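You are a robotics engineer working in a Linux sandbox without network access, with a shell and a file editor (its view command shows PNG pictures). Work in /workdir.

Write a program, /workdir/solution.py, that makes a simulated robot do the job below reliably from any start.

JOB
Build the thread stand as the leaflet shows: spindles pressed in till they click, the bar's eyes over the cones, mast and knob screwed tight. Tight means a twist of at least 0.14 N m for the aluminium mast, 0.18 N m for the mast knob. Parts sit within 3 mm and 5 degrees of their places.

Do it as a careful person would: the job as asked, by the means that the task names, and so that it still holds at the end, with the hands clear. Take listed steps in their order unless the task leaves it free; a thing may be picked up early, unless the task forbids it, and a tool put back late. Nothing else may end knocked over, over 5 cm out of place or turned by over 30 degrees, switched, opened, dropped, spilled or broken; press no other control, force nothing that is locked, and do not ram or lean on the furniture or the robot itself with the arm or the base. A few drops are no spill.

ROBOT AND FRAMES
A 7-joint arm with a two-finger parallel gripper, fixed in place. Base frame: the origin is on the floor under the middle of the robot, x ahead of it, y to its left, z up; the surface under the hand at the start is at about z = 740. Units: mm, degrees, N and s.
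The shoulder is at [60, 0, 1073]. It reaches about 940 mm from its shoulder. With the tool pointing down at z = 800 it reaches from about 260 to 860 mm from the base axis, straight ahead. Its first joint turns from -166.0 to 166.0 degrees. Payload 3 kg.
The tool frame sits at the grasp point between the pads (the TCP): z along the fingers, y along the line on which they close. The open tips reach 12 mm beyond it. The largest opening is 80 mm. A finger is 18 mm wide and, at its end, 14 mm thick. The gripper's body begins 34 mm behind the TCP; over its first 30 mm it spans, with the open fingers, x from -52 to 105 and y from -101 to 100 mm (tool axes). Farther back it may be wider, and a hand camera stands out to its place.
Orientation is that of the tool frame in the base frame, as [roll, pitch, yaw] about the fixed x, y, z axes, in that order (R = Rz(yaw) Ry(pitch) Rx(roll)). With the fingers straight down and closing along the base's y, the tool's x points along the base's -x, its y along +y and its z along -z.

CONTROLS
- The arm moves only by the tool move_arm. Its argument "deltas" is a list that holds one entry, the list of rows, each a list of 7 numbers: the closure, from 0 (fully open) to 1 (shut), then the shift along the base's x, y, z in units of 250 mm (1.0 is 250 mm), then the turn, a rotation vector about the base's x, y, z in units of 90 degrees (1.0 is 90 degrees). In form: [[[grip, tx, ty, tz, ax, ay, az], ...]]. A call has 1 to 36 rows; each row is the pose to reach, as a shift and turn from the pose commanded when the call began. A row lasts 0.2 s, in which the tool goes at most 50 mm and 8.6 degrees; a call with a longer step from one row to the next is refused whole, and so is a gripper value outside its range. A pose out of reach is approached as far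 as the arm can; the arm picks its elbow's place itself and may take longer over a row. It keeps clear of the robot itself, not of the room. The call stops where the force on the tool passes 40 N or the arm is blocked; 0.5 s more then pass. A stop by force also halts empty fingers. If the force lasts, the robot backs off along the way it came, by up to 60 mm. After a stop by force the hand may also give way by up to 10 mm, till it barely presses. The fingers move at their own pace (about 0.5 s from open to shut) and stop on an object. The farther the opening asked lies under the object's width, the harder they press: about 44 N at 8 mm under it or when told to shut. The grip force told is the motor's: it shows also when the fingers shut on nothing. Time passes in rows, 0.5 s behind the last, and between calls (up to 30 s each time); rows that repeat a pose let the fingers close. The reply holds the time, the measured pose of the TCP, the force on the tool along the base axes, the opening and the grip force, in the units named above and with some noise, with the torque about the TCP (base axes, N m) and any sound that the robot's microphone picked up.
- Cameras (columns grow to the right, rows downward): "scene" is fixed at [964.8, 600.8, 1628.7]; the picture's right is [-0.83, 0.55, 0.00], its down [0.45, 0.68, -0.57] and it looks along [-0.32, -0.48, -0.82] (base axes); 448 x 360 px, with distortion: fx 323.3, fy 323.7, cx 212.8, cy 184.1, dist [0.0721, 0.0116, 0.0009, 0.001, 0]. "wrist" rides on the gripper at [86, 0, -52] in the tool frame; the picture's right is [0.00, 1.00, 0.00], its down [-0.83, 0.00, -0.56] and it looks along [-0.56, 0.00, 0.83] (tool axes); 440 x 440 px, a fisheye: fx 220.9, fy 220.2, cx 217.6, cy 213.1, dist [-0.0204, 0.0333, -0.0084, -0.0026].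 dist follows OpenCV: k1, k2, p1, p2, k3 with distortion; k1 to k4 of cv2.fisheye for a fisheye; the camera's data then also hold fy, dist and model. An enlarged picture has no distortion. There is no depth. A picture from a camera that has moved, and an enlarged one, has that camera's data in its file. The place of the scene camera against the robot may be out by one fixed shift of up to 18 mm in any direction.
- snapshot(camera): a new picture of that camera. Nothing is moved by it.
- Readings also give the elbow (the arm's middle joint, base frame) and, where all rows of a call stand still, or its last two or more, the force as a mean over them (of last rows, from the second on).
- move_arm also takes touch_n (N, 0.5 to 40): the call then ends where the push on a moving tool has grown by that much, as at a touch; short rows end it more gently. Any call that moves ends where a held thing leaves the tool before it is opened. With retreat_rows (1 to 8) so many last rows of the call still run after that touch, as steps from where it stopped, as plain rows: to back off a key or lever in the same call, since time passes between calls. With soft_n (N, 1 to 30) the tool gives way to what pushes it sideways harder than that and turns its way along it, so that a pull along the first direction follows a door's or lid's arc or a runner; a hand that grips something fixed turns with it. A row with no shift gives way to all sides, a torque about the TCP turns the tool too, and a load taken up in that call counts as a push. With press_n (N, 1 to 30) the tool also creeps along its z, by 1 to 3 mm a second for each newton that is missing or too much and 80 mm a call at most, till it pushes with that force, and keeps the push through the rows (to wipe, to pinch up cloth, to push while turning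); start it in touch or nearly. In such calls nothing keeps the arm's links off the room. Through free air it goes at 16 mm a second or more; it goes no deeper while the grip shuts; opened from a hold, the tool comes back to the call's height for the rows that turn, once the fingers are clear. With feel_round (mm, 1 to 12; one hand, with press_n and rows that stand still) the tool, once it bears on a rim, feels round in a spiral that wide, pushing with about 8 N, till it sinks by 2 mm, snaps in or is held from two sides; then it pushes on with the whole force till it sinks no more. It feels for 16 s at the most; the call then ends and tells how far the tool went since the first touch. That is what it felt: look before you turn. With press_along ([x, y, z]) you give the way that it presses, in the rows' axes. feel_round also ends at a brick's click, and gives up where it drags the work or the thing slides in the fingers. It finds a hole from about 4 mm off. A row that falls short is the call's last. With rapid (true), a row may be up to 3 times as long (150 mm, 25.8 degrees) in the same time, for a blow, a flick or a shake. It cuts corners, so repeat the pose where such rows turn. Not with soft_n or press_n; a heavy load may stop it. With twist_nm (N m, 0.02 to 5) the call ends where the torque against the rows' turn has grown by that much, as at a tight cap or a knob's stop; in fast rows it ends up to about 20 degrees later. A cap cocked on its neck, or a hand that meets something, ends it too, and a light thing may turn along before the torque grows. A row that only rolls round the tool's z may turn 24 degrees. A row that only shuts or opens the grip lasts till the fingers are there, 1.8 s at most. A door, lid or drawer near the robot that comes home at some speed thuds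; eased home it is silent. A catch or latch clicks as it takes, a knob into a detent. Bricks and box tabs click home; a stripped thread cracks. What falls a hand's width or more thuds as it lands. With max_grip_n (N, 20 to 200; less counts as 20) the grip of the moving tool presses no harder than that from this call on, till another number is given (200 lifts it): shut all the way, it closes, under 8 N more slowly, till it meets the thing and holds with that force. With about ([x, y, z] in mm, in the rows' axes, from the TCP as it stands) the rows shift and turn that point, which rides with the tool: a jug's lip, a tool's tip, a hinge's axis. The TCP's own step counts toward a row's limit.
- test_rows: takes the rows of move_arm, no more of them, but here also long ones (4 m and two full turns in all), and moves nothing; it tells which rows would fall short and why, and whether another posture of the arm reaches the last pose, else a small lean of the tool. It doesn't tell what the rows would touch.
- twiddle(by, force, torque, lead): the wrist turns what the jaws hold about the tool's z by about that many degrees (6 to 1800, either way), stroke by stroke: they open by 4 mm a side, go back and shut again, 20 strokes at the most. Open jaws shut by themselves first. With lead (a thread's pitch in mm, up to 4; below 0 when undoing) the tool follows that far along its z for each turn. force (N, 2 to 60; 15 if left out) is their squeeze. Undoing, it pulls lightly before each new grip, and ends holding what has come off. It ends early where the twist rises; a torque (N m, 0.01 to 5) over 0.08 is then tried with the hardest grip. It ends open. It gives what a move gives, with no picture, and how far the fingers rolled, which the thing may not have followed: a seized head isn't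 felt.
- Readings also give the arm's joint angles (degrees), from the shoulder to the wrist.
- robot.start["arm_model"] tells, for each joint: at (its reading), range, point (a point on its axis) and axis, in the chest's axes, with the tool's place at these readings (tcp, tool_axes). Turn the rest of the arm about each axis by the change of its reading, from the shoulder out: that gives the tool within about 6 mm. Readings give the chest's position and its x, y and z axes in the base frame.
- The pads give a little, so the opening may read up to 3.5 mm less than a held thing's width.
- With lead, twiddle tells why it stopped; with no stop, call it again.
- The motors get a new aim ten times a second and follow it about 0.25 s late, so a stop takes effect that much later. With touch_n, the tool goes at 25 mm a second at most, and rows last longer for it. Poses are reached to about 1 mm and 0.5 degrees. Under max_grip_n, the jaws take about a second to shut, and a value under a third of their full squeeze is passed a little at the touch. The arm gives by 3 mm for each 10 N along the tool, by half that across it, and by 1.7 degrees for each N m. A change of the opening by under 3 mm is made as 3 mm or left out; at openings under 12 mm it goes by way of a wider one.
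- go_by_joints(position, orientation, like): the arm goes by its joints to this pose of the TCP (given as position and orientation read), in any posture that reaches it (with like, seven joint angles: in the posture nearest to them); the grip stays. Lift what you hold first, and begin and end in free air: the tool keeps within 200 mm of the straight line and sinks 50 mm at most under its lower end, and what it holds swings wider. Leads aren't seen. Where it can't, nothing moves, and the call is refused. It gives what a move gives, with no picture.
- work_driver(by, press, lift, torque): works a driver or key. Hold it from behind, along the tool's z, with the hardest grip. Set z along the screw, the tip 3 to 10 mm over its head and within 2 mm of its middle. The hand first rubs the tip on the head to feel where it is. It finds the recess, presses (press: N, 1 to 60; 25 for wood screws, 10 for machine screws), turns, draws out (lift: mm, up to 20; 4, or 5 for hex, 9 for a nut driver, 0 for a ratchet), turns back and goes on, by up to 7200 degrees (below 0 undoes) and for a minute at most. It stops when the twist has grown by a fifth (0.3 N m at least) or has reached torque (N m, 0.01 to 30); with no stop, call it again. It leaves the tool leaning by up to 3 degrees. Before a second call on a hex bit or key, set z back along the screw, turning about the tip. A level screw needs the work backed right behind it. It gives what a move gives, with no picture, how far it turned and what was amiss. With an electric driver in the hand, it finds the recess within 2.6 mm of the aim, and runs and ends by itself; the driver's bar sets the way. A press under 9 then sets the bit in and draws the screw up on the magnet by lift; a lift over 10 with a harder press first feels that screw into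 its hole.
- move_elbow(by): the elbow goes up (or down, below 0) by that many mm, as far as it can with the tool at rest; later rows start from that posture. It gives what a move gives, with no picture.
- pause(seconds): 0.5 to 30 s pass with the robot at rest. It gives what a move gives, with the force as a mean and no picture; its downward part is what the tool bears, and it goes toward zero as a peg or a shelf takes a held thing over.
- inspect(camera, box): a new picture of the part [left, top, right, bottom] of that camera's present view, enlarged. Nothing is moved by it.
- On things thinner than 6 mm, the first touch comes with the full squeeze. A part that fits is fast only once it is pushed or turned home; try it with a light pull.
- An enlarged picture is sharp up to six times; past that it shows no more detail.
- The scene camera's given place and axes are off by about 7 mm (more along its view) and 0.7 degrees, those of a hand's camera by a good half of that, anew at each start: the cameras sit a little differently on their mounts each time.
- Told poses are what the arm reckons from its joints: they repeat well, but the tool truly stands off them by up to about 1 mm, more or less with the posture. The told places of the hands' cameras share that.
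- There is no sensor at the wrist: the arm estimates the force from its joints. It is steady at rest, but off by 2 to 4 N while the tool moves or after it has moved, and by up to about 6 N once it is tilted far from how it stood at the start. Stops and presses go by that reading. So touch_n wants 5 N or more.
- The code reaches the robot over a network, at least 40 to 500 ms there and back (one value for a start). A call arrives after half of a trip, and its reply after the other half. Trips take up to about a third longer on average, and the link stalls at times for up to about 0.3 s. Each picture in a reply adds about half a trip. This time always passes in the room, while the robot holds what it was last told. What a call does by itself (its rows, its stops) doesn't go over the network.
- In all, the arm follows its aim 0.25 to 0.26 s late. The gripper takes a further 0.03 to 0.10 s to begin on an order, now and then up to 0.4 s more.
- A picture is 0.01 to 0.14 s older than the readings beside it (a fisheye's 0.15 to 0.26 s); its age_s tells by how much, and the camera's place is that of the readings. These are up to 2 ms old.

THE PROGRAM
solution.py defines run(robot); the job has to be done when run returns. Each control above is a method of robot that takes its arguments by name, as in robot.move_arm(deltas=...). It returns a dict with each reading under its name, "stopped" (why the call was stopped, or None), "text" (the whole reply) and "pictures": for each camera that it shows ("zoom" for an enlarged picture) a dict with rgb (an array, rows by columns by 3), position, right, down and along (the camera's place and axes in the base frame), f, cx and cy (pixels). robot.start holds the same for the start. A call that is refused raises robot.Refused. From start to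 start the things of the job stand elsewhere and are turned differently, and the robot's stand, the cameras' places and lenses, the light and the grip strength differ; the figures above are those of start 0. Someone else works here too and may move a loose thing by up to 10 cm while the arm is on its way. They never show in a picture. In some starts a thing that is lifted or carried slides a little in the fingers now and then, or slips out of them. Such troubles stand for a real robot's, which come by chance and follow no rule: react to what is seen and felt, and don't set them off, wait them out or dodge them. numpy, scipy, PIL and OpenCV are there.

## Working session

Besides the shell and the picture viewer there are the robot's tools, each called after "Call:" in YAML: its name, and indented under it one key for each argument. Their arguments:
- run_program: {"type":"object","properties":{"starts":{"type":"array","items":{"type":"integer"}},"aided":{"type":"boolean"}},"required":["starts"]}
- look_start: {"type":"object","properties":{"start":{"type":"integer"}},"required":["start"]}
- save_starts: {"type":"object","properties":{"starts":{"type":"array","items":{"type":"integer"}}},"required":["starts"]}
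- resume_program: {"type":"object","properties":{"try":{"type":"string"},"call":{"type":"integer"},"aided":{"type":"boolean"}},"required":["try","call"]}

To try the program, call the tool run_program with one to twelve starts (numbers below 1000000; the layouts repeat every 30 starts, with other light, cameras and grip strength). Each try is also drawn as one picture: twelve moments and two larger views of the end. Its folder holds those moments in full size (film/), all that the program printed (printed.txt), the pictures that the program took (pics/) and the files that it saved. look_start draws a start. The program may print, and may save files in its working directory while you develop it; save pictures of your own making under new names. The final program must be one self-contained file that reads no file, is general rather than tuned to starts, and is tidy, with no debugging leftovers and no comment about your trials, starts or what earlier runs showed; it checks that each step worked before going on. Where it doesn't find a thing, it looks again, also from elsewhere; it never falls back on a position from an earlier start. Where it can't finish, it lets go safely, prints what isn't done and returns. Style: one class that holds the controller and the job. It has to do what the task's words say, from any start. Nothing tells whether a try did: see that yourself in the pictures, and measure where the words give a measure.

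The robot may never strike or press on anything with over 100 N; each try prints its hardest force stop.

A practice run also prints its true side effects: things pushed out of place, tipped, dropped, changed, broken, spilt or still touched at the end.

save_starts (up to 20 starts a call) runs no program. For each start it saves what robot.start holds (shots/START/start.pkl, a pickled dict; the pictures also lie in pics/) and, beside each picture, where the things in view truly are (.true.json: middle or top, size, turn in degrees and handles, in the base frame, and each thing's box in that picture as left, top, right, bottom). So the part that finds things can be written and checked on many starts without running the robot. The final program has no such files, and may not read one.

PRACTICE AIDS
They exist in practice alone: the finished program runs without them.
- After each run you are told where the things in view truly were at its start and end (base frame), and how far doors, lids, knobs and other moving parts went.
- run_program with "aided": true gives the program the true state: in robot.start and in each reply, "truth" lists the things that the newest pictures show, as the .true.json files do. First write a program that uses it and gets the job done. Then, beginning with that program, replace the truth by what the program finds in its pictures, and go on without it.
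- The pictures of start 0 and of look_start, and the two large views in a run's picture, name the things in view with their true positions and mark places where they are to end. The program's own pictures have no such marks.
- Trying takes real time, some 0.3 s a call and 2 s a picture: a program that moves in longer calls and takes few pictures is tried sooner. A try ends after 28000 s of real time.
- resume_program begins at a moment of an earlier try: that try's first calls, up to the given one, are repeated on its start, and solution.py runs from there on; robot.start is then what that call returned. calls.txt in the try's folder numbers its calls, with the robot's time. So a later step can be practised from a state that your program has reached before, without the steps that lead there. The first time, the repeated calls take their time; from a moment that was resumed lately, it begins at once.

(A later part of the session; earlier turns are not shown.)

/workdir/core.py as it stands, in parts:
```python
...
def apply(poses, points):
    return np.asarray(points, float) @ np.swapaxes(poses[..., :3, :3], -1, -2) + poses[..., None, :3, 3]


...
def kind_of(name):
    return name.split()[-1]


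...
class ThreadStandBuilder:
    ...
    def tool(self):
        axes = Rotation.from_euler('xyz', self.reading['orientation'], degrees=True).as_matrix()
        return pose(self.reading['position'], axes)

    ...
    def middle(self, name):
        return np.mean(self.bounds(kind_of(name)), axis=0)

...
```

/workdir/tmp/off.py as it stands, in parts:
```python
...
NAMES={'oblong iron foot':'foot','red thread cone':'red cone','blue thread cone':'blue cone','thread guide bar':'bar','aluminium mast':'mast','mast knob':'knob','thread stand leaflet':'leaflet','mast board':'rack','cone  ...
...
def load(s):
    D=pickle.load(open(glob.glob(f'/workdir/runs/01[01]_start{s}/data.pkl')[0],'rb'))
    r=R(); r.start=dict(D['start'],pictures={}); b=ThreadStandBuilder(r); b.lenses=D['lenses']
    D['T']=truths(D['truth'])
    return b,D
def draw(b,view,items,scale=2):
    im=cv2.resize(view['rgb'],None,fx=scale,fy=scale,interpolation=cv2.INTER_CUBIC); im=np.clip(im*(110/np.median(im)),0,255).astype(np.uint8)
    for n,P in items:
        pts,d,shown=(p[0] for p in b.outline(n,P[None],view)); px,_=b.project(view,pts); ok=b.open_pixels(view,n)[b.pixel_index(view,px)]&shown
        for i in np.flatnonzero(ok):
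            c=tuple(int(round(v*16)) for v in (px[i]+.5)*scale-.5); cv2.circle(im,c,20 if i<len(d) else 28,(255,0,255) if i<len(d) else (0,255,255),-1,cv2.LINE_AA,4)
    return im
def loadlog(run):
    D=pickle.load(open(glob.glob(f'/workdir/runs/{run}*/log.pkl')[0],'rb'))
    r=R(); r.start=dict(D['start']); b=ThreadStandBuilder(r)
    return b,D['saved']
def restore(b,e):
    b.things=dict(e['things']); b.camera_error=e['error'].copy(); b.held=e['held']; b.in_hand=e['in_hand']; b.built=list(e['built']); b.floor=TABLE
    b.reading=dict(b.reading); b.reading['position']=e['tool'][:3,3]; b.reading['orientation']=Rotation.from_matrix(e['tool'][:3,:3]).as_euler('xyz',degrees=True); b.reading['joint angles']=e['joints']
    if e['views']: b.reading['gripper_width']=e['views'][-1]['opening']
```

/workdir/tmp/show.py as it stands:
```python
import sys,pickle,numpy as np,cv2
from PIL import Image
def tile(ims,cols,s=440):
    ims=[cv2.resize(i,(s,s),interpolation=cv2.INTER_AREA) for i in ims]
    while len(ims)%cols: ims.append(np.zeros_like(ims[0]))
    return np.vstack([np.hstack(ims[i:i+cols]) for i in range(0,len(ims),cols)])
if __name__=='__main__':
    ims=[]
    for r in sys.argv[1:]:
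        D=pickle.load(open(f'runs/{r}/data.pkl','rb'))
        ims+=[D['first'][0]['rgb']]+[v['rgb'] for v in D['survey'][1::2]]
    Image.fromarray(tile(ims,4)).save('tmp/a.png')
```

View /workdir/runs/015_start2/film.png

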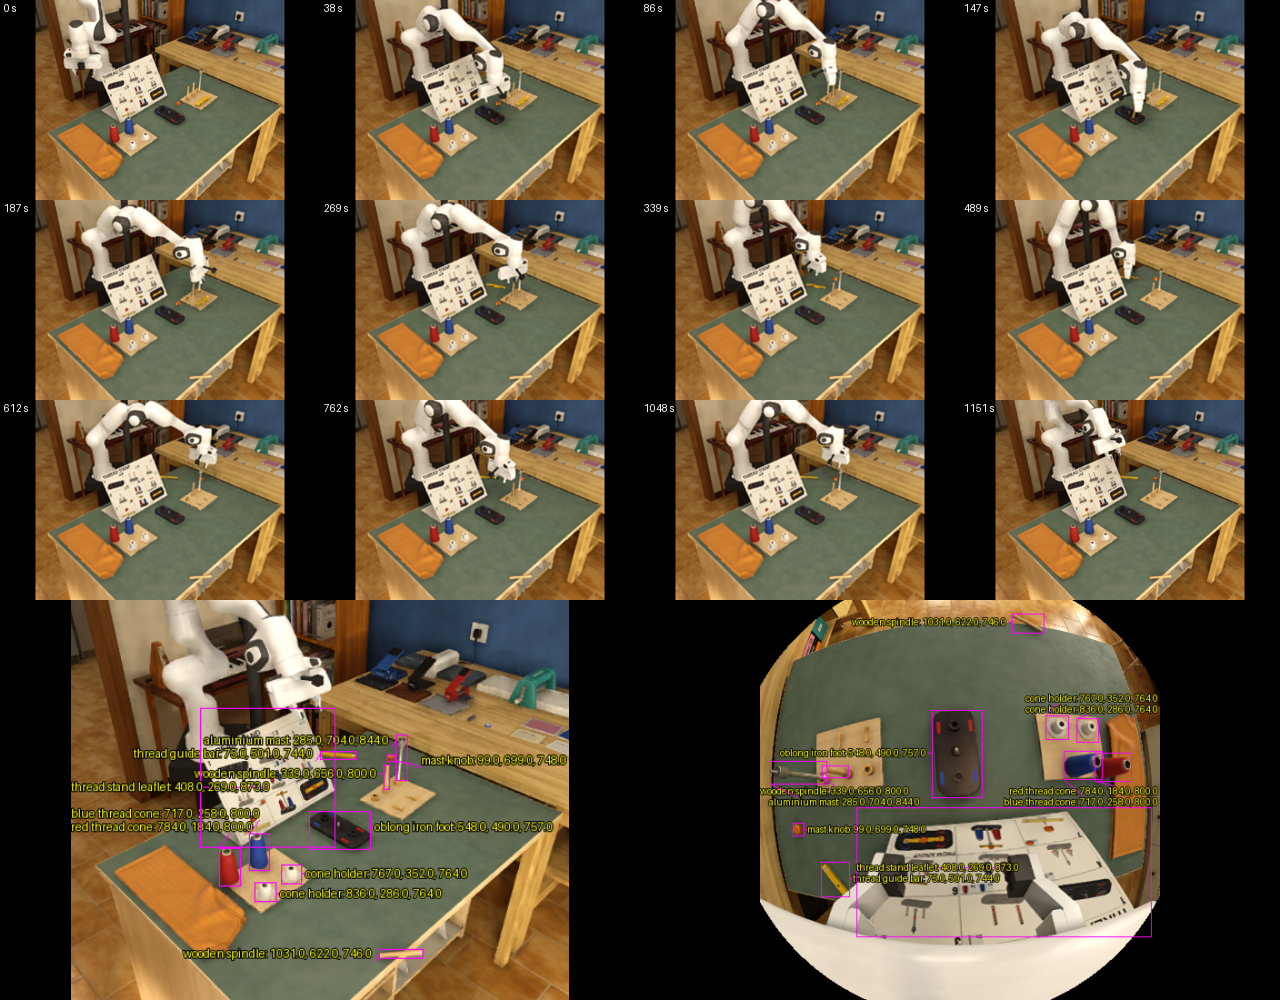

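```bash
cd /workdir; awk '/take first spindle/{c++} c>=1' runs/015_start2/printed.txt | head -48 | cut -c1-260; echo ======; grep -n -B22 -A3 "not come tight" runs/015_start1/printed.txt | cut -c1-260
```

```text
[72s cpu 29] take first spindle point [ 0. -0. 85.] tilt 0.0 tool [383.48 616.   833.22] lean (array([ 0.,  0., -0.]), np.float64(-82.15387103282022))
  #26 move_arm  p[388.1, 557.0, 958.7] d[ 0.1 -0.3  0. ] F[-0.58, 3.59, -0.07] T[-0.38, 0.04, -0.02] w24.9 g0.1
  #27 move_arm  p[383.6, 616.1, 883.4] d[0.1 0.1 0.2] F[-0.3, 3.3, -1.9] T[-0.33, -0.13, 0.07] w24.9 g0.0
  #28 move_elbow {'by': 150} p[383.6, 616.2, 883.6] d[0.1 0.2 0.3] F[-0.4, 3.4, -1.9] T[-0.33, -0.13, 0.08] w24.9 g0.0 out of reach, approached as far as the arm can: row 1
  #29 inspect
[77s cpu 29] refine first spindle True [0.46, 0.58, 0.46] at [383.48 619.17 800.91] tilt 3.6 yaw 138.0 err [-0.52  3.17  0.91] true yaw 138.0
  #30 move_arm  p[383.4, 617.3, 873.5] d[-0.2  0.2  0.2] F[1.5, 2.7, 0.6] T[-0.28, 0.15, 0.17] w24.9 g0.0
  #31 move_arm {'touch_n': 10} p[383.6, 617.1, 833.4] d[ 0.  -0.   0.1] F[0.9, 3.6, 0.1] T[-0.31, 0.18, 0.02] w24.9 g0.0
  #32 move_arm  p[383.5, 617.2, 833.4] d[-0.1  0.1  0. ] F[1.56, 3.31, -0.06] T[-0.18, 0.28, 0.08] w11.9 g42.3
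  #33 move_arm {'touch_n': 12} p[383.8, 616.7, 883.1] d[ 0.2 -0.4 -0.3] F[1.0, 3.3, -4.1] T[-0.32, 0.11, -0.1] w11.9 g41.5
  #34 move_arm  p[587.8, 531.6, 880.5] d[-0.1 -0.2  0.4] F[-0.9, 6.1, -1.0] T[-0.71, -0.1, -0.03] w11.6 g41.6
  #35 move_elbow {'by': 150} p[588.1, 532.2, 880.2] d[0.2 0.4 0.1] F[-0.3, 1.4, -0.5] T[-0.21, 0.1, -0.02] w11.6 g42.7 out of reach, approached as far as the arm can: row 1
  #36 inspect
[90s cpu 30] refine foot True [0.64] at [548.32 489.48 757.5 ] tilt 0.0 yaw -133.8 err [ 0.32 -0.52  0.5 ] true yaw -134.0
  #37 inspect
  #38 inspect
[90s cpu 31] check_hold first spindle shift [0. 0. 0.] turn [0. 0. 0.] score 0.5 at [588.16 532.13 847.65] tilt 0.1 yaw -88.5 err [0.16 3.13 0.65] true yaw 133.0
       seen 0.50 [ 0.01 -0.48 -0.07] [ 0.04  0.64 -0.  ]
[90s cpu 31] lower first spindle [588.44 531.43 842.35] (array([ 0., -0.,  0.]), np.float64(-88.76042431060115)) foot at [548.32 489.48 757.5 ] tilt 0.0 yaw -133.8 err [ 0.32 -0.52  0.5 ] true yaw -134.0
  #39 move_arm  p[588.4, 531.4, 860.7] d[-0.  -0.  -0.4] F[-0.5, 3.6, 1.2] T[-0.44, -0.03, 0.25] w11.6 g42.5
  #40 move_arm {'touch_n': 10} p[588.8, 532.0, 855.4] d[0. 0. 0.] F[1.8, 3.6, 0.6] T[-0.44, 0.18, 0.14] w11.6 g41.9 stopped in row 8: the force on the tool changed by as much as was asked; the commanded pose now lies on the row's line, as far along as the tool
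  #41 move_arm {'press_n': 14, 'feel_round': 4, 'press_along': [0, 0, -1]} p[588.7, 531.9, 854.2] d[0. 0. 0.] F[-0.49, 2.62, 6.39] T[0.29, 0.38, -0.09] w11.6 g42.4 the tool went since the first touch: [0.1, -0.1, -1.1]
  #42 move_arm  p[589.1, 529.3, 855.2] d[ 0.4 -2.6 -5.9] F[1.5, 3.3, -2.5] T[-0.34, 0.23, 0.0] w11.6 g42.2
  #43 move_arm  p[590.3, 530.9, 860.3] d[ 0.1 -0.5 -0.8] F[0.7, 2.3, -4.1] T[-0.26, 0.0, -0.08] w11.6 g41.7
  #44 move_arm {'touch_n': 10} p[590.3, 531.1, 854.1] d[0. 0. 0.] F[-0.3, 4.5, 0.4] T[-0.46, 0.05, 0.07] w11.6 g41.8 stopped in row 7: the force on the tool changed by as much as was asked; the commanded pose now lies on the row's line, as far along as the too
  #45 move_arm {'press_n': 14, 'feel_round': 4, 'press_along': [0, 0, -1]} p[589.9, 530.7, 852.9] d[0. 0. 0.] F[0.27, 2.86, 7.22] T[-0.07, 0.21, 0.07] w11.6 g41.7 the tool went since the first touch: [0.2, -0.7, -1.2]
  #46 move_arm  p[590.2, 527.4, 855.9] d[ 0.3 -3.3 -5.2] F[0.9, 4.9, -2.0] T[-0.47, 0.09, -0.09] w11.6 g42.1
  #47 move_arm  p[589.8, 529.6, 855.9] d[ 0.5 -3.4 -5.2] F[0.7, 2.5, -1.7] T[-0.23, 0.04, -0.06] w11.6 g42.0
  #48 move_arm {'touch_n': 10} p[589.7, 530.8, 852.7] d[0. 0. 0.] F[1.0, 1.5, 0.9] T[-0.19, 0.13, 0.07] w11.6 g41.7 stopped in row 6: the force on the tool changed by as much as was asked; the commanded pose now lies on the row's line, as far along as the tool
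  #49 move_arm {'press_n': 14, 'feel_round': 4, 'press_along': [0, 0, -1]} p[591.4, 527.7, 838.2] d[0. 0. 0.] F[-0.51, 1.81, 7.34] T[-0.38, -0.05, 0.01] w11.6 g42.3 the tool went since the first touch: [1.7, -3.4, -14.5] stopped in row 4: it sank and bears aga
  #50 move_arm  p[591.4, 527.7, 838.1] d[ 0.   0.  -0.1] F[0.14, 3.55, -0.36] T[-0.39, -0.04, 0.01] w24.6 g0.0
  #51 move_arm  p[591.5, 527.6, 888.1] d[ 0.1 -0.1 -0.1] F[-0.2, 2.1, -1.2] T[-0.27, 0.01, -0.12] w24.6 g0.1
[150s cpu 31] take first spindle point [ 0. -0. 85.] tilt 0.0 tool [588.44 531.37 838.19] lean (array([ 0., -0.,  0.]), np.float64(-88.76042431060115))
  #52 move_arm  p[591.5, 527.6, 888.1] d[ 0.1 -0.1 -0.1] F[-0.3, 2.11, -1.17] T[-0.27, 0.01, -0.12] w24.6 g0.1
  #53 move_arm  p[588.8, 531.2, 888.1] d[ 0.4 -0.2 -0.1] F[1.0, 1.7, 0.0] T[-0.13, 0.02, 0.02] w24.6 g0.1
  #54 move_arm  p[588.9, 531.0, 878.6] d[ 0.5 -0.4  0.4] F[2.4, 2.5, 0.1] T[-0.19, 0.38, 0.07] w24.6 g0.1
  #55 move_arm {'touch_n': 10} p[588.6, 531.3, 837.9] d[ 0.2 -0.1 -0.3] F[-0.7, 2.2, -1.0] T[-0.17, 0.04, 0.06] w24.6 g0.1
  #56 move_arm  p[588.5, 531.3, 837.9] d[ 0.  -0.1 -0.2] F[-0.8, 2.25, -1.07] T[-0.18, 0.03, 0.06] w0.0 g32.3
Setback: the first spindle is not in the fingers.
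  #57 move_arm  p[588.5, 531.3, 837.9] d[ 0.  -0.1 -0.2] F[-0.82, 2.25, -1.04] T[-0.18, 0.04, 0.05] w9.9 g0.1
  #58 move_arm {'touch_n': 20} p[589.2, 531.7, 888.2] d[0.7 0.3 0.1] F[-0.4, 2.5, -2.3] T[-0.39, 0.01, -0.14] w9.9 g0.1
[162s cpu 31] MOUNT first spindle
  #59 move_arm  p[588.5, 472.8, 966.1] d[ 0.1  0.1 -0. ] F[1.4, 5.0, -0.7] T[-0.39, 0.23, 0.04] w9.9 g0.1
  #60 inspect
[165s cpu 31] refine first spindle False [0.0] at [588.44 531.37 805.69] tilt 0.0 yaw -133.8 err [ 249.44 -124.63    5.69] true yaw 138.0
  #61 move_arm  p[383.4, 514.4, 1047.2] d[ 0.2 -0.1 -0.6] F[2.3, 1.6, -1.3] T[-0.04, 0.15, 0.02] w9.9 g0.0
  #62 move_arm  p[255.6, 540.3, 1098.9] d[ 0.6 -0.4  0.1] F[1.3, 3.0, -1.3] T[-0.25, 0.28, -0.02] w9.9 g0.0
  #63 inspect
======
126-  #80 move_arm  p[304.4, 656.3, 956.3] d[ 0.  -0.2  0.4] F[-0.3, 0.6, -0.1] T[-0.12, -0.01, 0.0] w36.5 g0.1
127-  #81 move_arm {'touch_n': 10} p[304.1, 656.4, 916.1] d[-0.3 -0.1  0.2] F[-1.5, 1.1, 0.0] T[0.03, -0.04, 0.14] w36.5 g0.0
128-  #82 move_arm  p[304.1, 656.4, 916.3] d[-0.2 -0.1  0.4] F[-1.53, 1.08, 0.21] T[0.07, -0.05, 0.13] w24.0 g29.9
129-  #83 move_arm {'touch_n': 12} p[303.8, 656.5, 966.0] d[-0.5  0.   0.1] F[0.4, 1.6, -0.4] T[-0.09, 0.05, -0.16] w24.0 g29.7
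130-  #84 move_arm  p[493.2, 498.8, 995.6] d[-0.  -0.1 -0.4] F[1.2, 1.2, -1.0] T[-0.01, 0.16, -0.16] w24.0 g30.7
131-  #85 move_arm  p[600.4, 521.2, 968.4] d[-0.3 -0.1 -0. ] F[1.1, 0.5, -0.8] T[0.03, 0.17, 0.03] w24.0 g30.1
132-  #86 inspect
133-[202s cpu 37] refine foot True [0.66] at [600.55 522.21 757.5 ] tilt 0.0 yaw -22.2 err [0.55 0.21 0.5 ] true yaw -22.0
134-  #87 inspect
135-  #88 inspect
136-[202s cpu 38] check_hold mast shift [0. 0. 0.] turn [0. 0. 0.] score 0.56 at [600.6  521.21 895.99] tilt 0.1 yaw 42.8 err [ 0.6   0.21 -0.01] true yaw 98.0
137-       seen 0.48 [ 0.03 -0.36 -0.1 ] [-0.16  0.02 -0.  ]
138-[202s cpu 38] lower mast [600.44 522.11 935.41] (array([ 0., -0.,  0.]), np.float64(42.83123998645451)) foot at [600.55 522.21 757.5 ] tilt 0.0 yaw -22.2 err [0.55 0.21 0.5 ] true yaw -22.0
139-  #89 move_arm  p[600.6, 522.2, 949.8] d[0.2 0.1 0.4] F[0.3, 0.7, -0.9] T[0.1, -0.01, 0.1] w24.0 g30.2
140-  #90 move_arm {'touch_n': 10} p[600.8, 522.2, 935.7] d[0.4 0.1 4.3] F[-1.9, 0.1, 6.4] T[-0.14, 0.12, 0.01] w24.0 g30.1
141-  #91 twiddle {'by': 1800, 'force': 20, 'torque': 0.3, 'lead': 1.25} p[600.1, 522.0, 932.4] d[0. 0. 0.] F[-0.44, 1.36, -0.35] T[-0.1, -0.07, 0.05] w37.5 g0.1 fingers rolled: 1200.0 strokes: 7
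142-  #92 twiddle {'by': 1800, 'force': 20, 'torque': 0.3, 'lead': 1.25} p[600.1, 521.8, 932.2] d[0. 0. 0.] F[-1.0, 1.0, 0.08] T[-0.01, -0.34, 0.0] w37.0 g0.0 fingers rolled: 890.0 strokes: 6
143-  #93 twiddle {'by': 1800, 'force': 20, 'torque': 0.3, 'lead': 1.25} p[599.8, 521.9, 931.3] d[0. 0. 0.] F[1.02, -0.12, -0.08] T[0.03, 0.17, 0.06] w36.8 g0.1 fingers rolled: 890.0 strokes: 6
144-  #94 twiddle {'by': 1800, 'force': 20, 'torque': 0.3, 'lead': 1.25} p[599.5, 522.3, 931.3] d[0. 0. 0.] F[1.3, 1.17, 0.65] T[-0.07, 0.04, 0.03] w37.8 g0.0 fingers rolled: 900.0 strokes: 6
145-  #95 twiddle {'by': 1800, 'force': 20, 'torque': 0.3, 'lead': 1.25} p[600.1, 521.4, 931.4] d[0. 0. 0.] F[0.42, 0.37, 1.46] T[0.18, -0.02, 0.07] w37.8 g0.0 fingers rolled: 900.0 strokes: 6
146-  #96 move_arm  p[600.1, 521.4, 931.3] d[ 0.   0.  -0.1] F[0.01, -0.27, 1.97] T[0.17, -0.01, 0.08] w37.8 g0.1
147-  #97 move_arm  p[599.5, 521.4, 981.0] d[-0.6  0.  -0.4] F[-1.0, 2.3, -0.8] T[-0.24, -0.03, 0.08] w37.8 g0.1
148:Setback: the mast has not come tight.
149-  #98 move_arm  p[599.6, 521.3, 981.9] d[-0.4 -0.1  0.6] F[-0.86, 2.55, -1.0] T[-0.2, -0.12, 0.12] w47.8 g0.2
150-[547s cpu 38] MOUNT mast
151-  #99 move_arm  p[544.6, 577.4, 1052.4] d[-1.  -0.1 -0.1] F[-0.1, 0.7, 0.1] T[0.04, 0.02, 0.1] w47.8 g0.0
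```

```bash
cd /workdir; sed -n 150,178p runs/015_start1/printed.txt | cut -c1-230; grep -h twiddle runs/01[345]*/printed.txt | grep "1.25" | sed -e 's/twiddle.*1.25}//' | cut -c1-200; cat tmp/v5.py; cat tmp/h1.py
```

```text
[547s cpu 38] MOUNT mast
  #99 move_arm  p[544.6, 577.4, 1052.4] d[-1.  -0.1 -0.1] F[-0.1, 0.7, 0.1] T[0.04, 0.02, 0.1] w47.8 g0.0
  #100 inspect
[550s cpu 39] refine mast True [0.38] at [601.27 521.3  857.22] tilt 0.0 yaw 42.8 err [ 1.27 -0.7  -0.78] true yaw 98.0
  #101 move_arm  p[545.1, 466.1, 1047.0] d[-0.8  0.1  0.6] F[0.8, 1.0, 0.6] T[-0.02, 0.26, -0.04] w47.8 g0.1
  #102 inspect
[555s cpu 39] refine mast True [0.41, 0.47] at [600.53 521.98 858.71] tilt 0.0 yaw 42.8 err [ 0.53 -0.02  0.71] true yaw 98.0
[555s cpu 39] take mast point [  0.  -0. 168.] tilt 0.0 tool [600.55 522.21 930.71] lean (array([ 0., -0.,  0.]), np.float64(-137.16876001354547))
  #103 move_arm  p[545.7, 465.7, 1047.2] d[-0.  -0.3  0.7] F[0.16, 0.82, 0.5] T[0.02, 0.13, 0.09] w36.8 g0.1
  #104 move_arm  p[600.0, 522.1, 980.5] d[-0.6 -0.1 -0.2] F[0.7, 2.1, -0.1] T[0.04, 0.1, 0.11] w36.8 g0.2
  #105 move_elbow {'by': 150} p[600.0, 522.1, 980.7] d[-0.4 -0.1  0. ] F[0.7, 2.1, 0.0] T[0.03, 0.1, 0.11] w36.8 g0.1 out of reach, approached as far as the arm can: row 1
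  #106 move_arm  p[599.9, 522.6, 970.5] d[-0.7  0.4 -0.2] F[0.1, 1.2, 0.8] T[0.02, -0.01, 0.19] w36.8 g0.0
  #107 move_arm {'touch_n': 10} p[600.5, 522.0, 931.1] d[-0.1 -0.2  0.4] F[0.2, 0.8, -0.6] T[-0.01, 0.05, 0.14] w36.8 g0.1
  #108 move_arm  p[600.6, 522.1, 931.5] d[ 0.1 -0.1  0.7] F[0.23, 0.71, 0.01] T[0.0, 0.02, 0.16] w23.5 g30.1
  #109 twiddle {'by': 1800, 'force': 20, 'torque': 0.3, 'lead': 1.25} p[600.2, 521.6, 931.7] d[0. 0. 0.] F[0.35, 0.97, 1.04] T[-0.02, 0.03, 0.11] w37.2 g0.2 fingers rolled: 114.0 strokes: 5 stopped: the twist at the wrist rose to 
  #110 move_arm  p[600.2, 521.6, 931.7] d[0. 0. 0.] F[0.35, 0.96, 1.01] T[-0.01, 0.03, 0.11] w37.2 g0.1
  #111 move_arm  p[599.9, 521.6, 981.5] d[-0.3  0.  -0.2] F[-0.1, 0.4, 1.1] T[0.08, -0.04, 0.12] w37.2 g0.0
  #112 move_arm  p[620.6, 447.0, 1047.2] d[-0.2  0.4  0. ] F[-1.0, 0.7, 0.7] T[-0.11, -0.17, -0.09] w37.2 g0.0
  #113 inspect
[605s cpu 40] refine mast True [0.34] at [599.67 525.12 854.19] tilt 0.0 yaw -22.2 err [-0.33  3.12 -3.81] true yaw 98.0
  #114 move_arm  p[524.0, 504.5, 1043.3] d[-0.1 -0.4 -0.1] F[-0.9, 2.5, 0.2] T[-0.19, -0.06, 0.04] w37.2 g0.1
  #115 inspect
[610s cpu 41] refine mast True [0.39, 0.49] at [600.57 522.   858.61] tilt 0.0 yaw -22.2 err [0.57 0.   0.61] true yaw 98.0
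[610s cpu 41] off_seat mast (np.float64(0.6405623701942906), np.float64(0.00011459665254114654))
[610s cpu 41] MOUNT first holder
  #116 move_arm  p[661.5, 322.5, 899.9] d[ 0.1 -0.2 -0.5] F[-0.5, -0.1, -0.2] T[0.02, 0.12, 0.08] w37.2 g0.0
  #117 inspect
[614s cpu 41] refine first holder True [0.54] at [701.8  311.87 764.12] tilt 0.0 yaw 0.1 err [-0.2  -0.13  0.12] true yaw 166.0
  #118 move_arm  p[691.2, 271.3, 901.0] d[0.3 0.2 0.6] F[0.0, 1.5, 1.1] T[-0.12, 0.04, 0.1] w37.2 g0.2
  #146  p[786.7, 141.2, 932.8] F[-0.06, 0.4, -1.75] T[-0.03, -0.04, 0.2] w37.8 g0.1 fingers rolled: 1190.0 strokes: 7
  #147  p[786.7, 141.5, 932.0] F[0.29, -0.15, -0.92] T[-0.13, -0.01, 0.05] w37.1 g0.1 fingers rolled: 234.0 strokes: 5 stopped: the twist at the wrist rose to the torque asked for
  #99  p[542.2, 425.8, 932.9] d[0. 0. 0.] F[0.53, -1.8, 0.19] T[0.19, 0.12, 0.24] w37.1 g0.2 fingers rolled: 1100.0 strokes: 7
  #100  p[542.0, 425.9, 931.7] d[0. 0. 0.] F[0.42, -1.84, 0.77] T[0.03, 0.18, 0.13] w36.0 g0.1 fingers rolled: 555.0 strokes: 6 stopped: the twist at the wrist rose to the torque asked for
  #97  p[696.0, -59.4, 933.6] d[0. 0. 0.] F[0.22, -0.76, -0.2] T[-0.13, -0.14, 0.11] w37.6 g0.1 fingers rolled: 1060.0 strokes: 7
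  #98  p[695.5, -59.5, 932.4] d[0. 0. 0.] F[0.46, -1.01, -0.91] T[0.06, -0.01, -0.04] w36.9 g0.0 fingers rolled: 374.0 strokes: 5 stopped: the twist at the wrist rose to the torque asked for
  #90  p[786.5, 141.6, 932.8] d[0. 0. 0.] F[0.15, -0.41, -1.41] T[0.04, 0.03, 0.07] w38.2 g0.0 fingers rolled: 1020.0 strokes: 7
  #91  p[786.7, 141.5, 932.9] d[0. 0. 0.] F[0.26, 0.7, -0.86] T[-0.18, 0.15, 0.17] w37.8 g0.1 fingers rolled: 730.0 strokes: 8 stopped: the twist at the wrist rose to the torque asked for
  #91  p[600.1, 522.0, 932.4] d[0. 0. 0.] F[-0.44, 1.36, -0.35] T[-0.1, -0.07, 0.05] w37.5 g0.1 fingers rolled: 1200.0 strokes: 7
  #92  p[600.1, 521.8, 932.2] d[0. 0. 0.] F[-1.0, 1.0, 0.08] T[-0.01, -0.34, 0.0] w37.0 g0.0 fingers rolled: 890.0 strokes: 6
  #93  p[599.8, 521.9, 931.3] d[0. 0. 0.] F[1.02, -0.12, -0.08] T[0.03, 0.17, 0.06] w36.8 g0.1 fingers rolled: 890.0 strokes: 6
  #94  p[599.5, 522.3, 931.3] d[0. 0. 0.] F[1.3, 1.17, 0.65] T[-0.07, 0.04, 0.03] w37.8 g0.0 fingers rolled: 900.0 strokes: 6
  #95  p[600.1, 521.4, 931.4] d[0. 0. 0.] F[0.42, 0.37, 1.46] T[0.18, -0.02, 0.07] w37.8 g0.0 fingers rolled: 900.0 strokes: 6
  #109  p[600.2, 521.6, 931.7] d[0. 0. 0.] F[0.35, 0.97, 1.04] T[-0.02, 0.03, 0.11] w37.2 g0.2 fingers rolled: 114.0 strokes: 5 stopped: the twist at the wrist rose to the torque asked for
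  #84  p[567.2, 484.5, 933.8] d[0. 0. 0.] F[0.2, 0.25, -1.61] T[0.02, 0.02, -0.16] w36.8 g0.1 fingers rolled: 960.0 strokes: 6
  #85  p[566.7, 483.9, 932.6] d[0. 0. 0.] F[-0.32, -1.52, -0.28] T[0.13, -0.02, -0.08] w36.4 g0.0 fingers rolled: 586.0 strokes: 6 stopped: the twist at the wrist rose to the torque asked for
from off import *
b,S=loadlog(sys.argv[1])
ims=[]
for e in S:
    if e['what']=='hold' and (len(sys.argv)<3 or kind_of(e['name']) in sys.argv[2:]):
        restore(b,e)
        for v in e['views']: ims.append(draw(b,v,[(e['name'],e['things'][e['name']])],2))
Image.fromarray(tile(ims[:12],4,480)).save('tmp/a.png')
from off import *
rng=np.random.default_rng(0)
def truth_of(e,c):
    k=kind_of(e['name']); cs=[t for t in e['truth'] if kind_of(NAMES.get(t['name'],'?'))==k]
    return np.array(min(cs,key=lambda t:np.linalg.norm(c-t['centre']))['centre'])
for run in sys.argv[2:]:
    b,S=loadlog(run)
    for e in S:
        if e['what']!='hold' or not e['views']: continue
        n=e['name']
        if sys.argv[1]!='all' and kind_of(n) not in sys.argv[1].split(','): continue
        restore(b,e); before=e.get('before',e['in_hand']); T=b.tool
        t0=time.time(); w,sc=b.held_pose(n,T@before,e['views']); dt=time.time()-t0
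        d=np.linalg.inv(T)@w@np.linalg.inv(before); c=apply(w,[b.middle(n)])[0]
        out=f"{run} {n:14s} {sc:.2f} shift{d[:3,3]} turn{turn_vector(d[:3,:3])} err{(c-truth_of(e,c))@T[:3,:3]} {dt:.1f}s |"
        for by in ((0,0,3.3,0,0,0),(0,0,12.4,0,0,0),(0,0,4.5,0,7,0),(2.5,0,2,0,-16,0)):
            pads=T@pose((0,0,3)); pr=b.nudged(n,w,-np.array(by,float),pads)
            w2,_=b.held_pose(n,pr,e['views']); out+=f" {np.linalg.norm((w2-w)[:3,3]):.1f}/{angle_between(w2[:3,2],w[:3,2]):.1f}"
        print(out,flush=True)
```

```bash
cd /workdir; cat > tmp/v6.py <<'E'
from off import *
b,S=loadlog(sys.argv[1]); ims=[]
for i in map(int,sys.argv[2:]):
    e=S[i]; restore(b,e)
    for v in e['views']: ims.append(draw(b,v,[(e['name'],e['things'][e['name']])] if e['name'] else list(e['things'].items()),2))
Image.fromarray(tile(ims[:12],3,600)).save('/workdir/tmp/a.png')
E
cat > tmp/ls.py <<'E'
from off import *
b,S=loadlog(sys.argv[1])
print([(i,e['what'],e['name'],len(e['views'])) for i,e in enumerate(S)][int(sys.argv[2]):int(sys.argv[3])])
E
python3 tmp/ls.py 015_start2 0 12; python3 tmp/v6.py 015_start2 4 6
```

```text
[(0, 'survey', None, 3), (1, 'calibrated', None, 0), (2, 'refine', 'first spindle', 1), (3, 'refine', 'first spindle', 2), (4, 'refine', 'first spindle', 3), (5, 'refine', 'foot', 1), (6, 'hold', 'first spindle', 2), (7, 'refine', 'first spindle', 1), (8, 'survey', None, 3), (9, 'refine', 'first spindle', 1), (10, 'refine', 'first spindle', 2), (11, 'refine', 'bar', 1)]
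```

View /workdir/tmp/a.png

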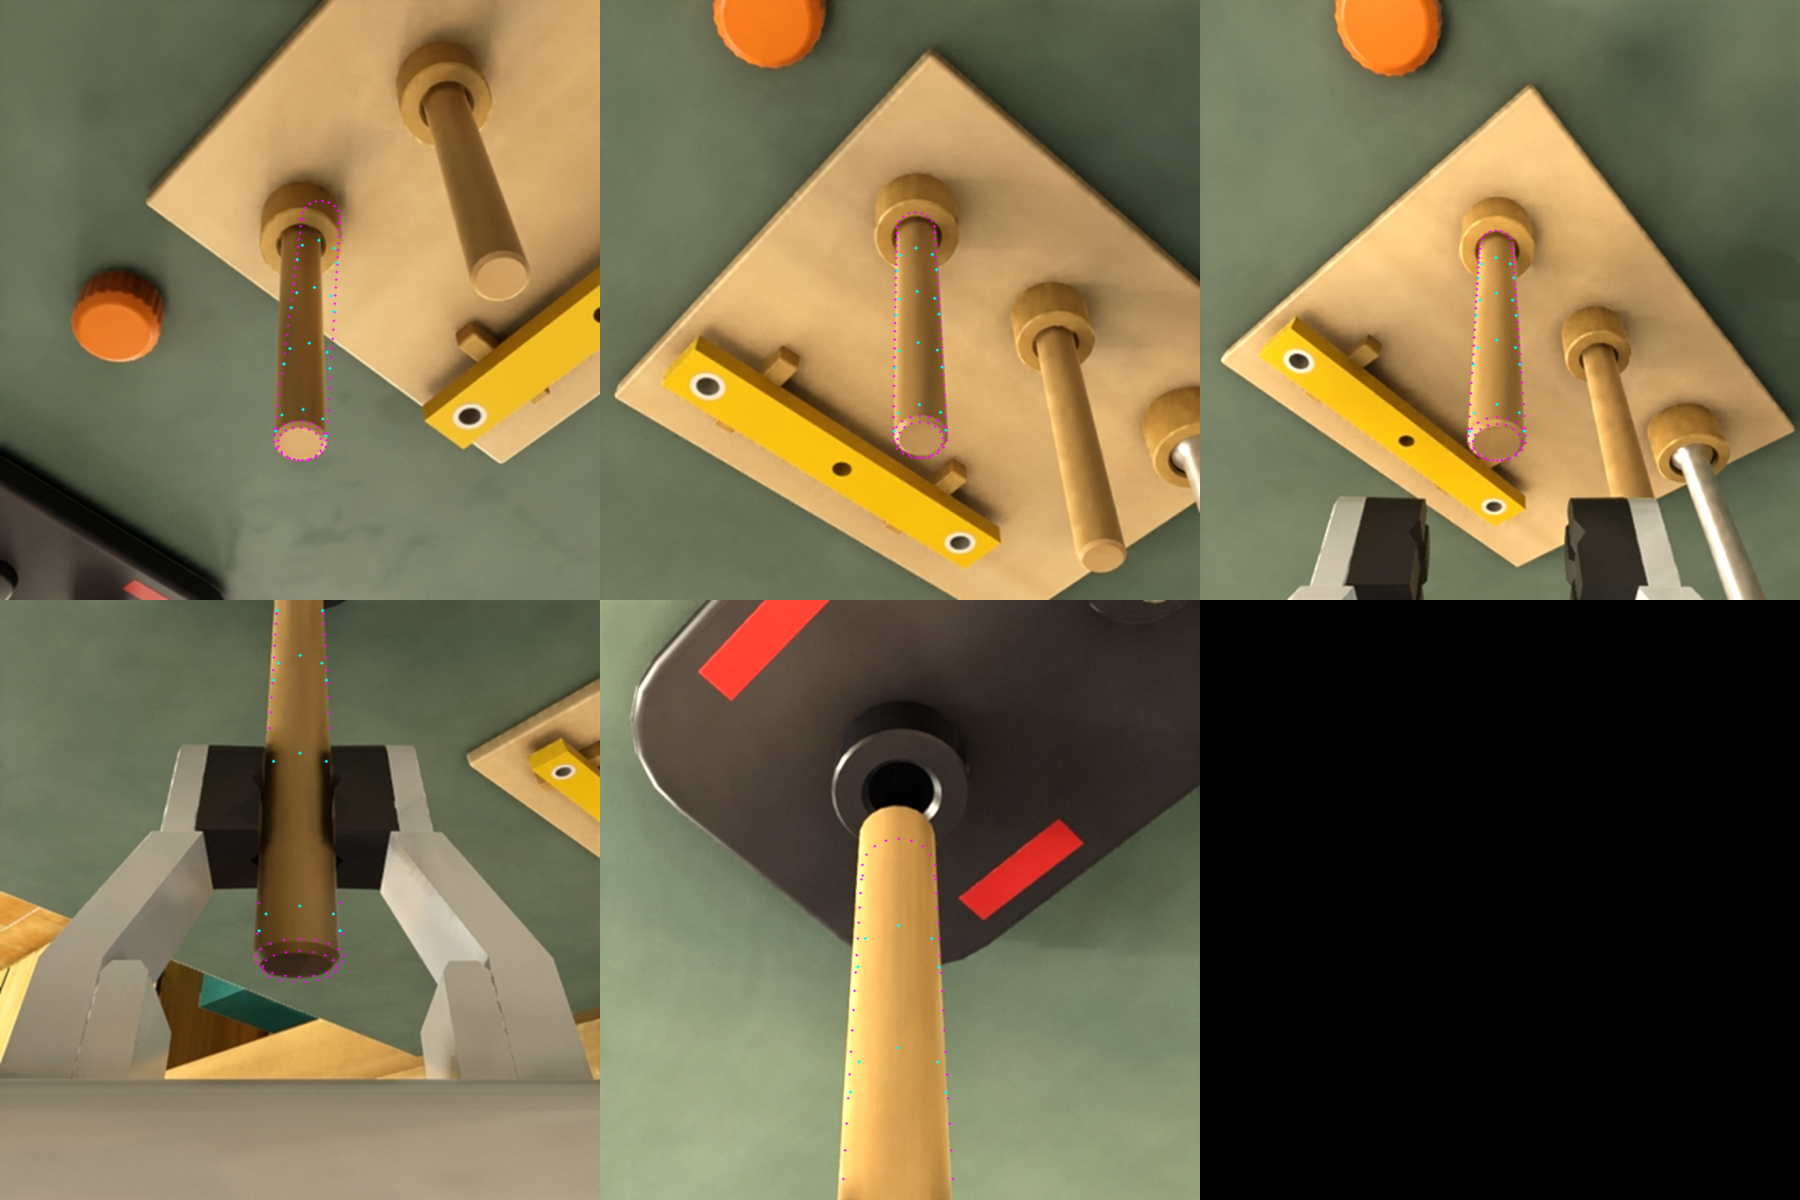

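```bash
cd /workdir
cat > tmp/h2.py <<'E'
# held-pose test set: real pictures, true pose = upright fit near truth; priors perturbed
from off import *
import os
def truth_of(e,c):
    k=kind_of(e['name']); cs=[t for t in e['truth'] if kind_of(NAMES.get(t['name'],'?'))==k]
    return np.array(min(cs,key=lambda t:np.linalg.norm(c-t['centre']))['centre'])
out=[]
for run in ['013','014_start7','014_start8','015_start0','015_start1','015_start2','015_start5']:
    b,S=loadlog(run); k=0
    for i,e in enumerate(S):
        if e['what']!='hold' or not e['views']: continue
        n=e['name']
        if run=='015_start2' and n=='knob':
            k+=1
            if k>5: continue
        restore(b,e); T=b.tool; w=T@e['in_hand']; c=apply(w,[b.middle(n)])[0]; t=truth_of(e,c)
        out.append((run,i,e)); print(run,i,n,len(e['views']),((c-t)@T[:3,:3]).round(1), 'before',((apply(T@e.get('before',e['in_hand']),[b.middle(n)])[0]-t)@T[:3,:3]).round(1))
pickle.dump(out,open('/workdir/tmp/holds.pkl','wb'))
E
python3 tmp/h2.py
```

```text
013 6 first spindle 1 [ 0.8 -0.   0.2] before [ 0.8 -0.   0.2]
013 11 second spindle 1 [-0.4 -0.   0.2] before [-0.4 -0.   0.2]
013 16 mast 1 [-0.6  0.6  0.2] before [-0.6  0.6  0.2]
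013 21 first holder 1 [-0.7  0.3  1.3] before [-0.7  0.3  1.3]
013 28 second holder 1 [-0.2 -0.1 -0.3] before [-0.2 -0.1 -0.3]
013 35 red cone 1 [-0.4  0.1  0.1] before [-0.4  0.1  0.1]
013 42 blue cone 1 [0.6 0.2 0.3] before [0.6 0.2 0.3]
013 49 bar 1 [-0.8 -0.1  0.6] before [-0.8 -0.1  0.6]
013 56 knob 1 [-1.6  0.   0.9] before [-1.6  0.   0.9]
014_start7 6 first spindle 2 [-0.6 -0.3  0.1] before [ -0.5  -0.2 -17.7]
014_start7 8 first spindle 2 [ 0.2 -0.5 -0.1] before [ 0.2 -0.5 -0.1]
014_start7 13 second spindle 2 [-0.2 -1.4 -4.9] before [-0.2 -1.4  1.2]
014_start7 15 second spindle 2 [-0.1 -0.6 -0.7] before [-0.1 -0.6 -6.3]
014_start7 17 second spindle 2 [ 0.2 -1.1 -0.1] before [ 0.2 -1.1 -0.1]
014_start7 22 mast 2 [-0.3 -0.9  0.1] before [-0.3 -0.9  0.1]
014_start7 29 first holder 1 [ 0.  -0.3  0.3] before [ 0.  -0.3  0.3]
014_start7 36 second holder 1 [-0.5  0.8  0.7] before [-0.5  0.8  0.7]
014_start7 43 red cone 2 [-0.6 -0.1  0.3] before [-0.6 -0.1  0.3]
014_start7 50 blue cone 2 [-0.2  1.1  0.7] before [-0.2  1.1  0.7]
014_start7 57 bar 2 [ 0.9 -0.8  0.4] before [ 0.9 -0.8 -2.2]
014_start7 59 bar 2 [-0.1 -0.9  0.1] before [-0.1 -0.9  0.1]
014_start7 66 knob 1 [-1.9 -0.7  1.3] before [ 0.1 -0.2  0.3]
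014_start8 8 first spindle 2 [-0.   0.5  0.5] before [-0.   0.5  0.5]
014_start8 13 second spindle 2 [0.1 0.  0.5] before [0.1 0.  0.5]
014_start8 18 mast 2 [ 0.5 -0.1  0. ] before [ 0.5 -0.1  0. ]
014_start8 25 first holder 1 [ 0.1  0.1 -0.1] before [ 0.1  0.1 -0.1]
014_start8 32 second holder 1 [-0.6 -0.3 -0. ] before [-0.6 -0.3 -0. ]
014_start8 39 red cone 2 [0.7 0.  0.6] before [0.7 0.  0.6]
014_start8 46 blue cone 2 [-0.4  0.4  0. ] before [-0.4  0.4  0. ]
014_start8 53 bar 2 [-0.4  0.6 -0.1] before [-0.4  0.6 -0.1]
014_start8 64 knob 1 [0.  0.3 0.2] before [ 0.   0.3 -1.2]
015_start0 6 first spindle 2 [1.4 0.1 0.2] before [1.4 0.1 0.2]
015_start0 11 second spindle 2 [0.3 0.5 0.6] before [0.3 0.5 0.6]
015_start0 16 mast 2 [ 0.6 -0.  -0.2] before [ 0.6 -0.  -0.2]
015_start0 23 first holder 1 [-0.1  0.1 -0.1] before [-0.1  0.1 -0.1]
015_start0 30 second holder 1 [ 0.  -0.   0.1] before [ 0.  -0.   0.1]
015_start0 37 red cone 2 [-0.7 -0.3  0.6] before [-0.7 -0.3  0.6]
015_start0 44 blue cone 2 [-0.8 -0.7  0.4] before [-0.8 -0.7  0.4]
015_start0 51 bar 2 [ 0.7  0.5 -0.3] before [ 0.7  0.5 -0.3]
015_start0 58 knob 1 [-0.7 -0.1  0.2] before [-0.9  0.1  0.2]
015_start1 6 first spindle 2 [-0.2  0.4  0.7] before [-0.2  0.4  0.7]
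015_start1 11 second spindle 2 [0.4 0.6 0.3] before [0.4 0.6 0.3]
015_start1 16 mast 2 [0.6 0.3 0. ] before [0.6 0.3 0. ]
015_start1 25 first holder 1 [ 0.4 -0.2  0.2] before [ 0.4 -0.2  0.2]
015_start1 32 second holder 1 [ 0.7 -0.5 -0.4] before [ 0.7 -0.5 -0.4]
015_start1 38 red cone 2 [ 0.6 -0.2  0.4] before [ 0.6 -0.2  0.4]
015_start1 45 blue cone 2 [-0.4 -0.6  0.8] before [-0.4 -0.6  0.8]
015_start1 52 bar 2 [0.7 0.2 0.1] before [0.7 0.2 0.1]
015_start1 59 knob 1 [-0.3  0.2  0.5] before [-0.4  0.6  0.4]
015_start2 6 first spindle 2 [-3.1 -0.2 -0.6] before [-3.1 -0.2 -0.6]
015_start2 14 bar 2 [ 0.4 -0.   0.8] before [ 0.4 -0.   0.8]
015_start2 22 knob 1 [ 0.7 -0.1 -0.7] before [ 0.5 -0.  -0.4]
015_start2 28 bar 2 [0.7 0.4 0.2] before [0.7 0.4 0.2]
015_start2 43 bar 2 [-0.1  0.1 -0.4] before [-0.1  0.1 -0.4]
015_start2 49 knob 1 [-1.5  0.3  1.8] before [ 0.5  0.4 -0.2]
015_start2 55 knob 1 [-2.3 -0.1  1.8] before [-0.3 -0.1 -0.3]
015_start2 61 knob 1 [ 0.1  0.7 -0.3] before [ 0.1  0.7 -0.3]
015_start2 69 knob 1 [0.3 0.2 0.5] before [0.3 0.2 0.5]
015_start5 6 first spindle 2 [-0.6  0.3 -0. ] before [-0.6  0.3 -0. ]
015_start5 11 second spindle 2 [-1.5  0.1  0.4] before [-1.5  0.1  0.4]
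015_start5 16 mast 2 [ 0.2 -0.7 -0.8] before [-0.7 -0.6 -1.2]
015_start5 23 first holder 1 [-0.2 -0.3  0.5] before [-0.2 -0.3  0.5]
015_start5 33 second holder 1 [-0.6 -0.3 -0.1] before [-0.6 -0.3 -0.1]
015_start5 40 red cone 2 [ 0.1 -0.3  0.2] before [ 0.1 -0.3  0.2]
015_start5 47 blue cone 2 [ 0.  -0.1 -0.8] before [0.3 0.6 0.3]
015_start5 54 bar 2 [-0.2 -0.1 -0.2] before [-0.2 -0.1 -0.2]
015_start5 61 knob 1 [-0.4 -0.4  0.2] before [-0.4 -0.4  0.2]
```

```bash
cd /workdir; cat > tmp/v7.py <<'E'
from off import *
H=pickle.load(open('/workdir/tmp/holds.pkl','rb')); b,_=loadlog('015_start2'); ims=[]
for run,i,e in H:
    if kind_of(e['name'])==sys.argv[1] and run in sys.argv[2:]:
        restore(b,e)
        for v in e['views']: ims.append(draw(b,v,[(e['name'],b.tool@e.get('before',e['in_hand']))],2))
Image.fromarray(tile(ims[:6],3,600)).save('/workdir/tmp/a.png')
E
python3 tmp/v7.py knob 015_start2 015_start0 015_start5
```

```text
(no output)
```

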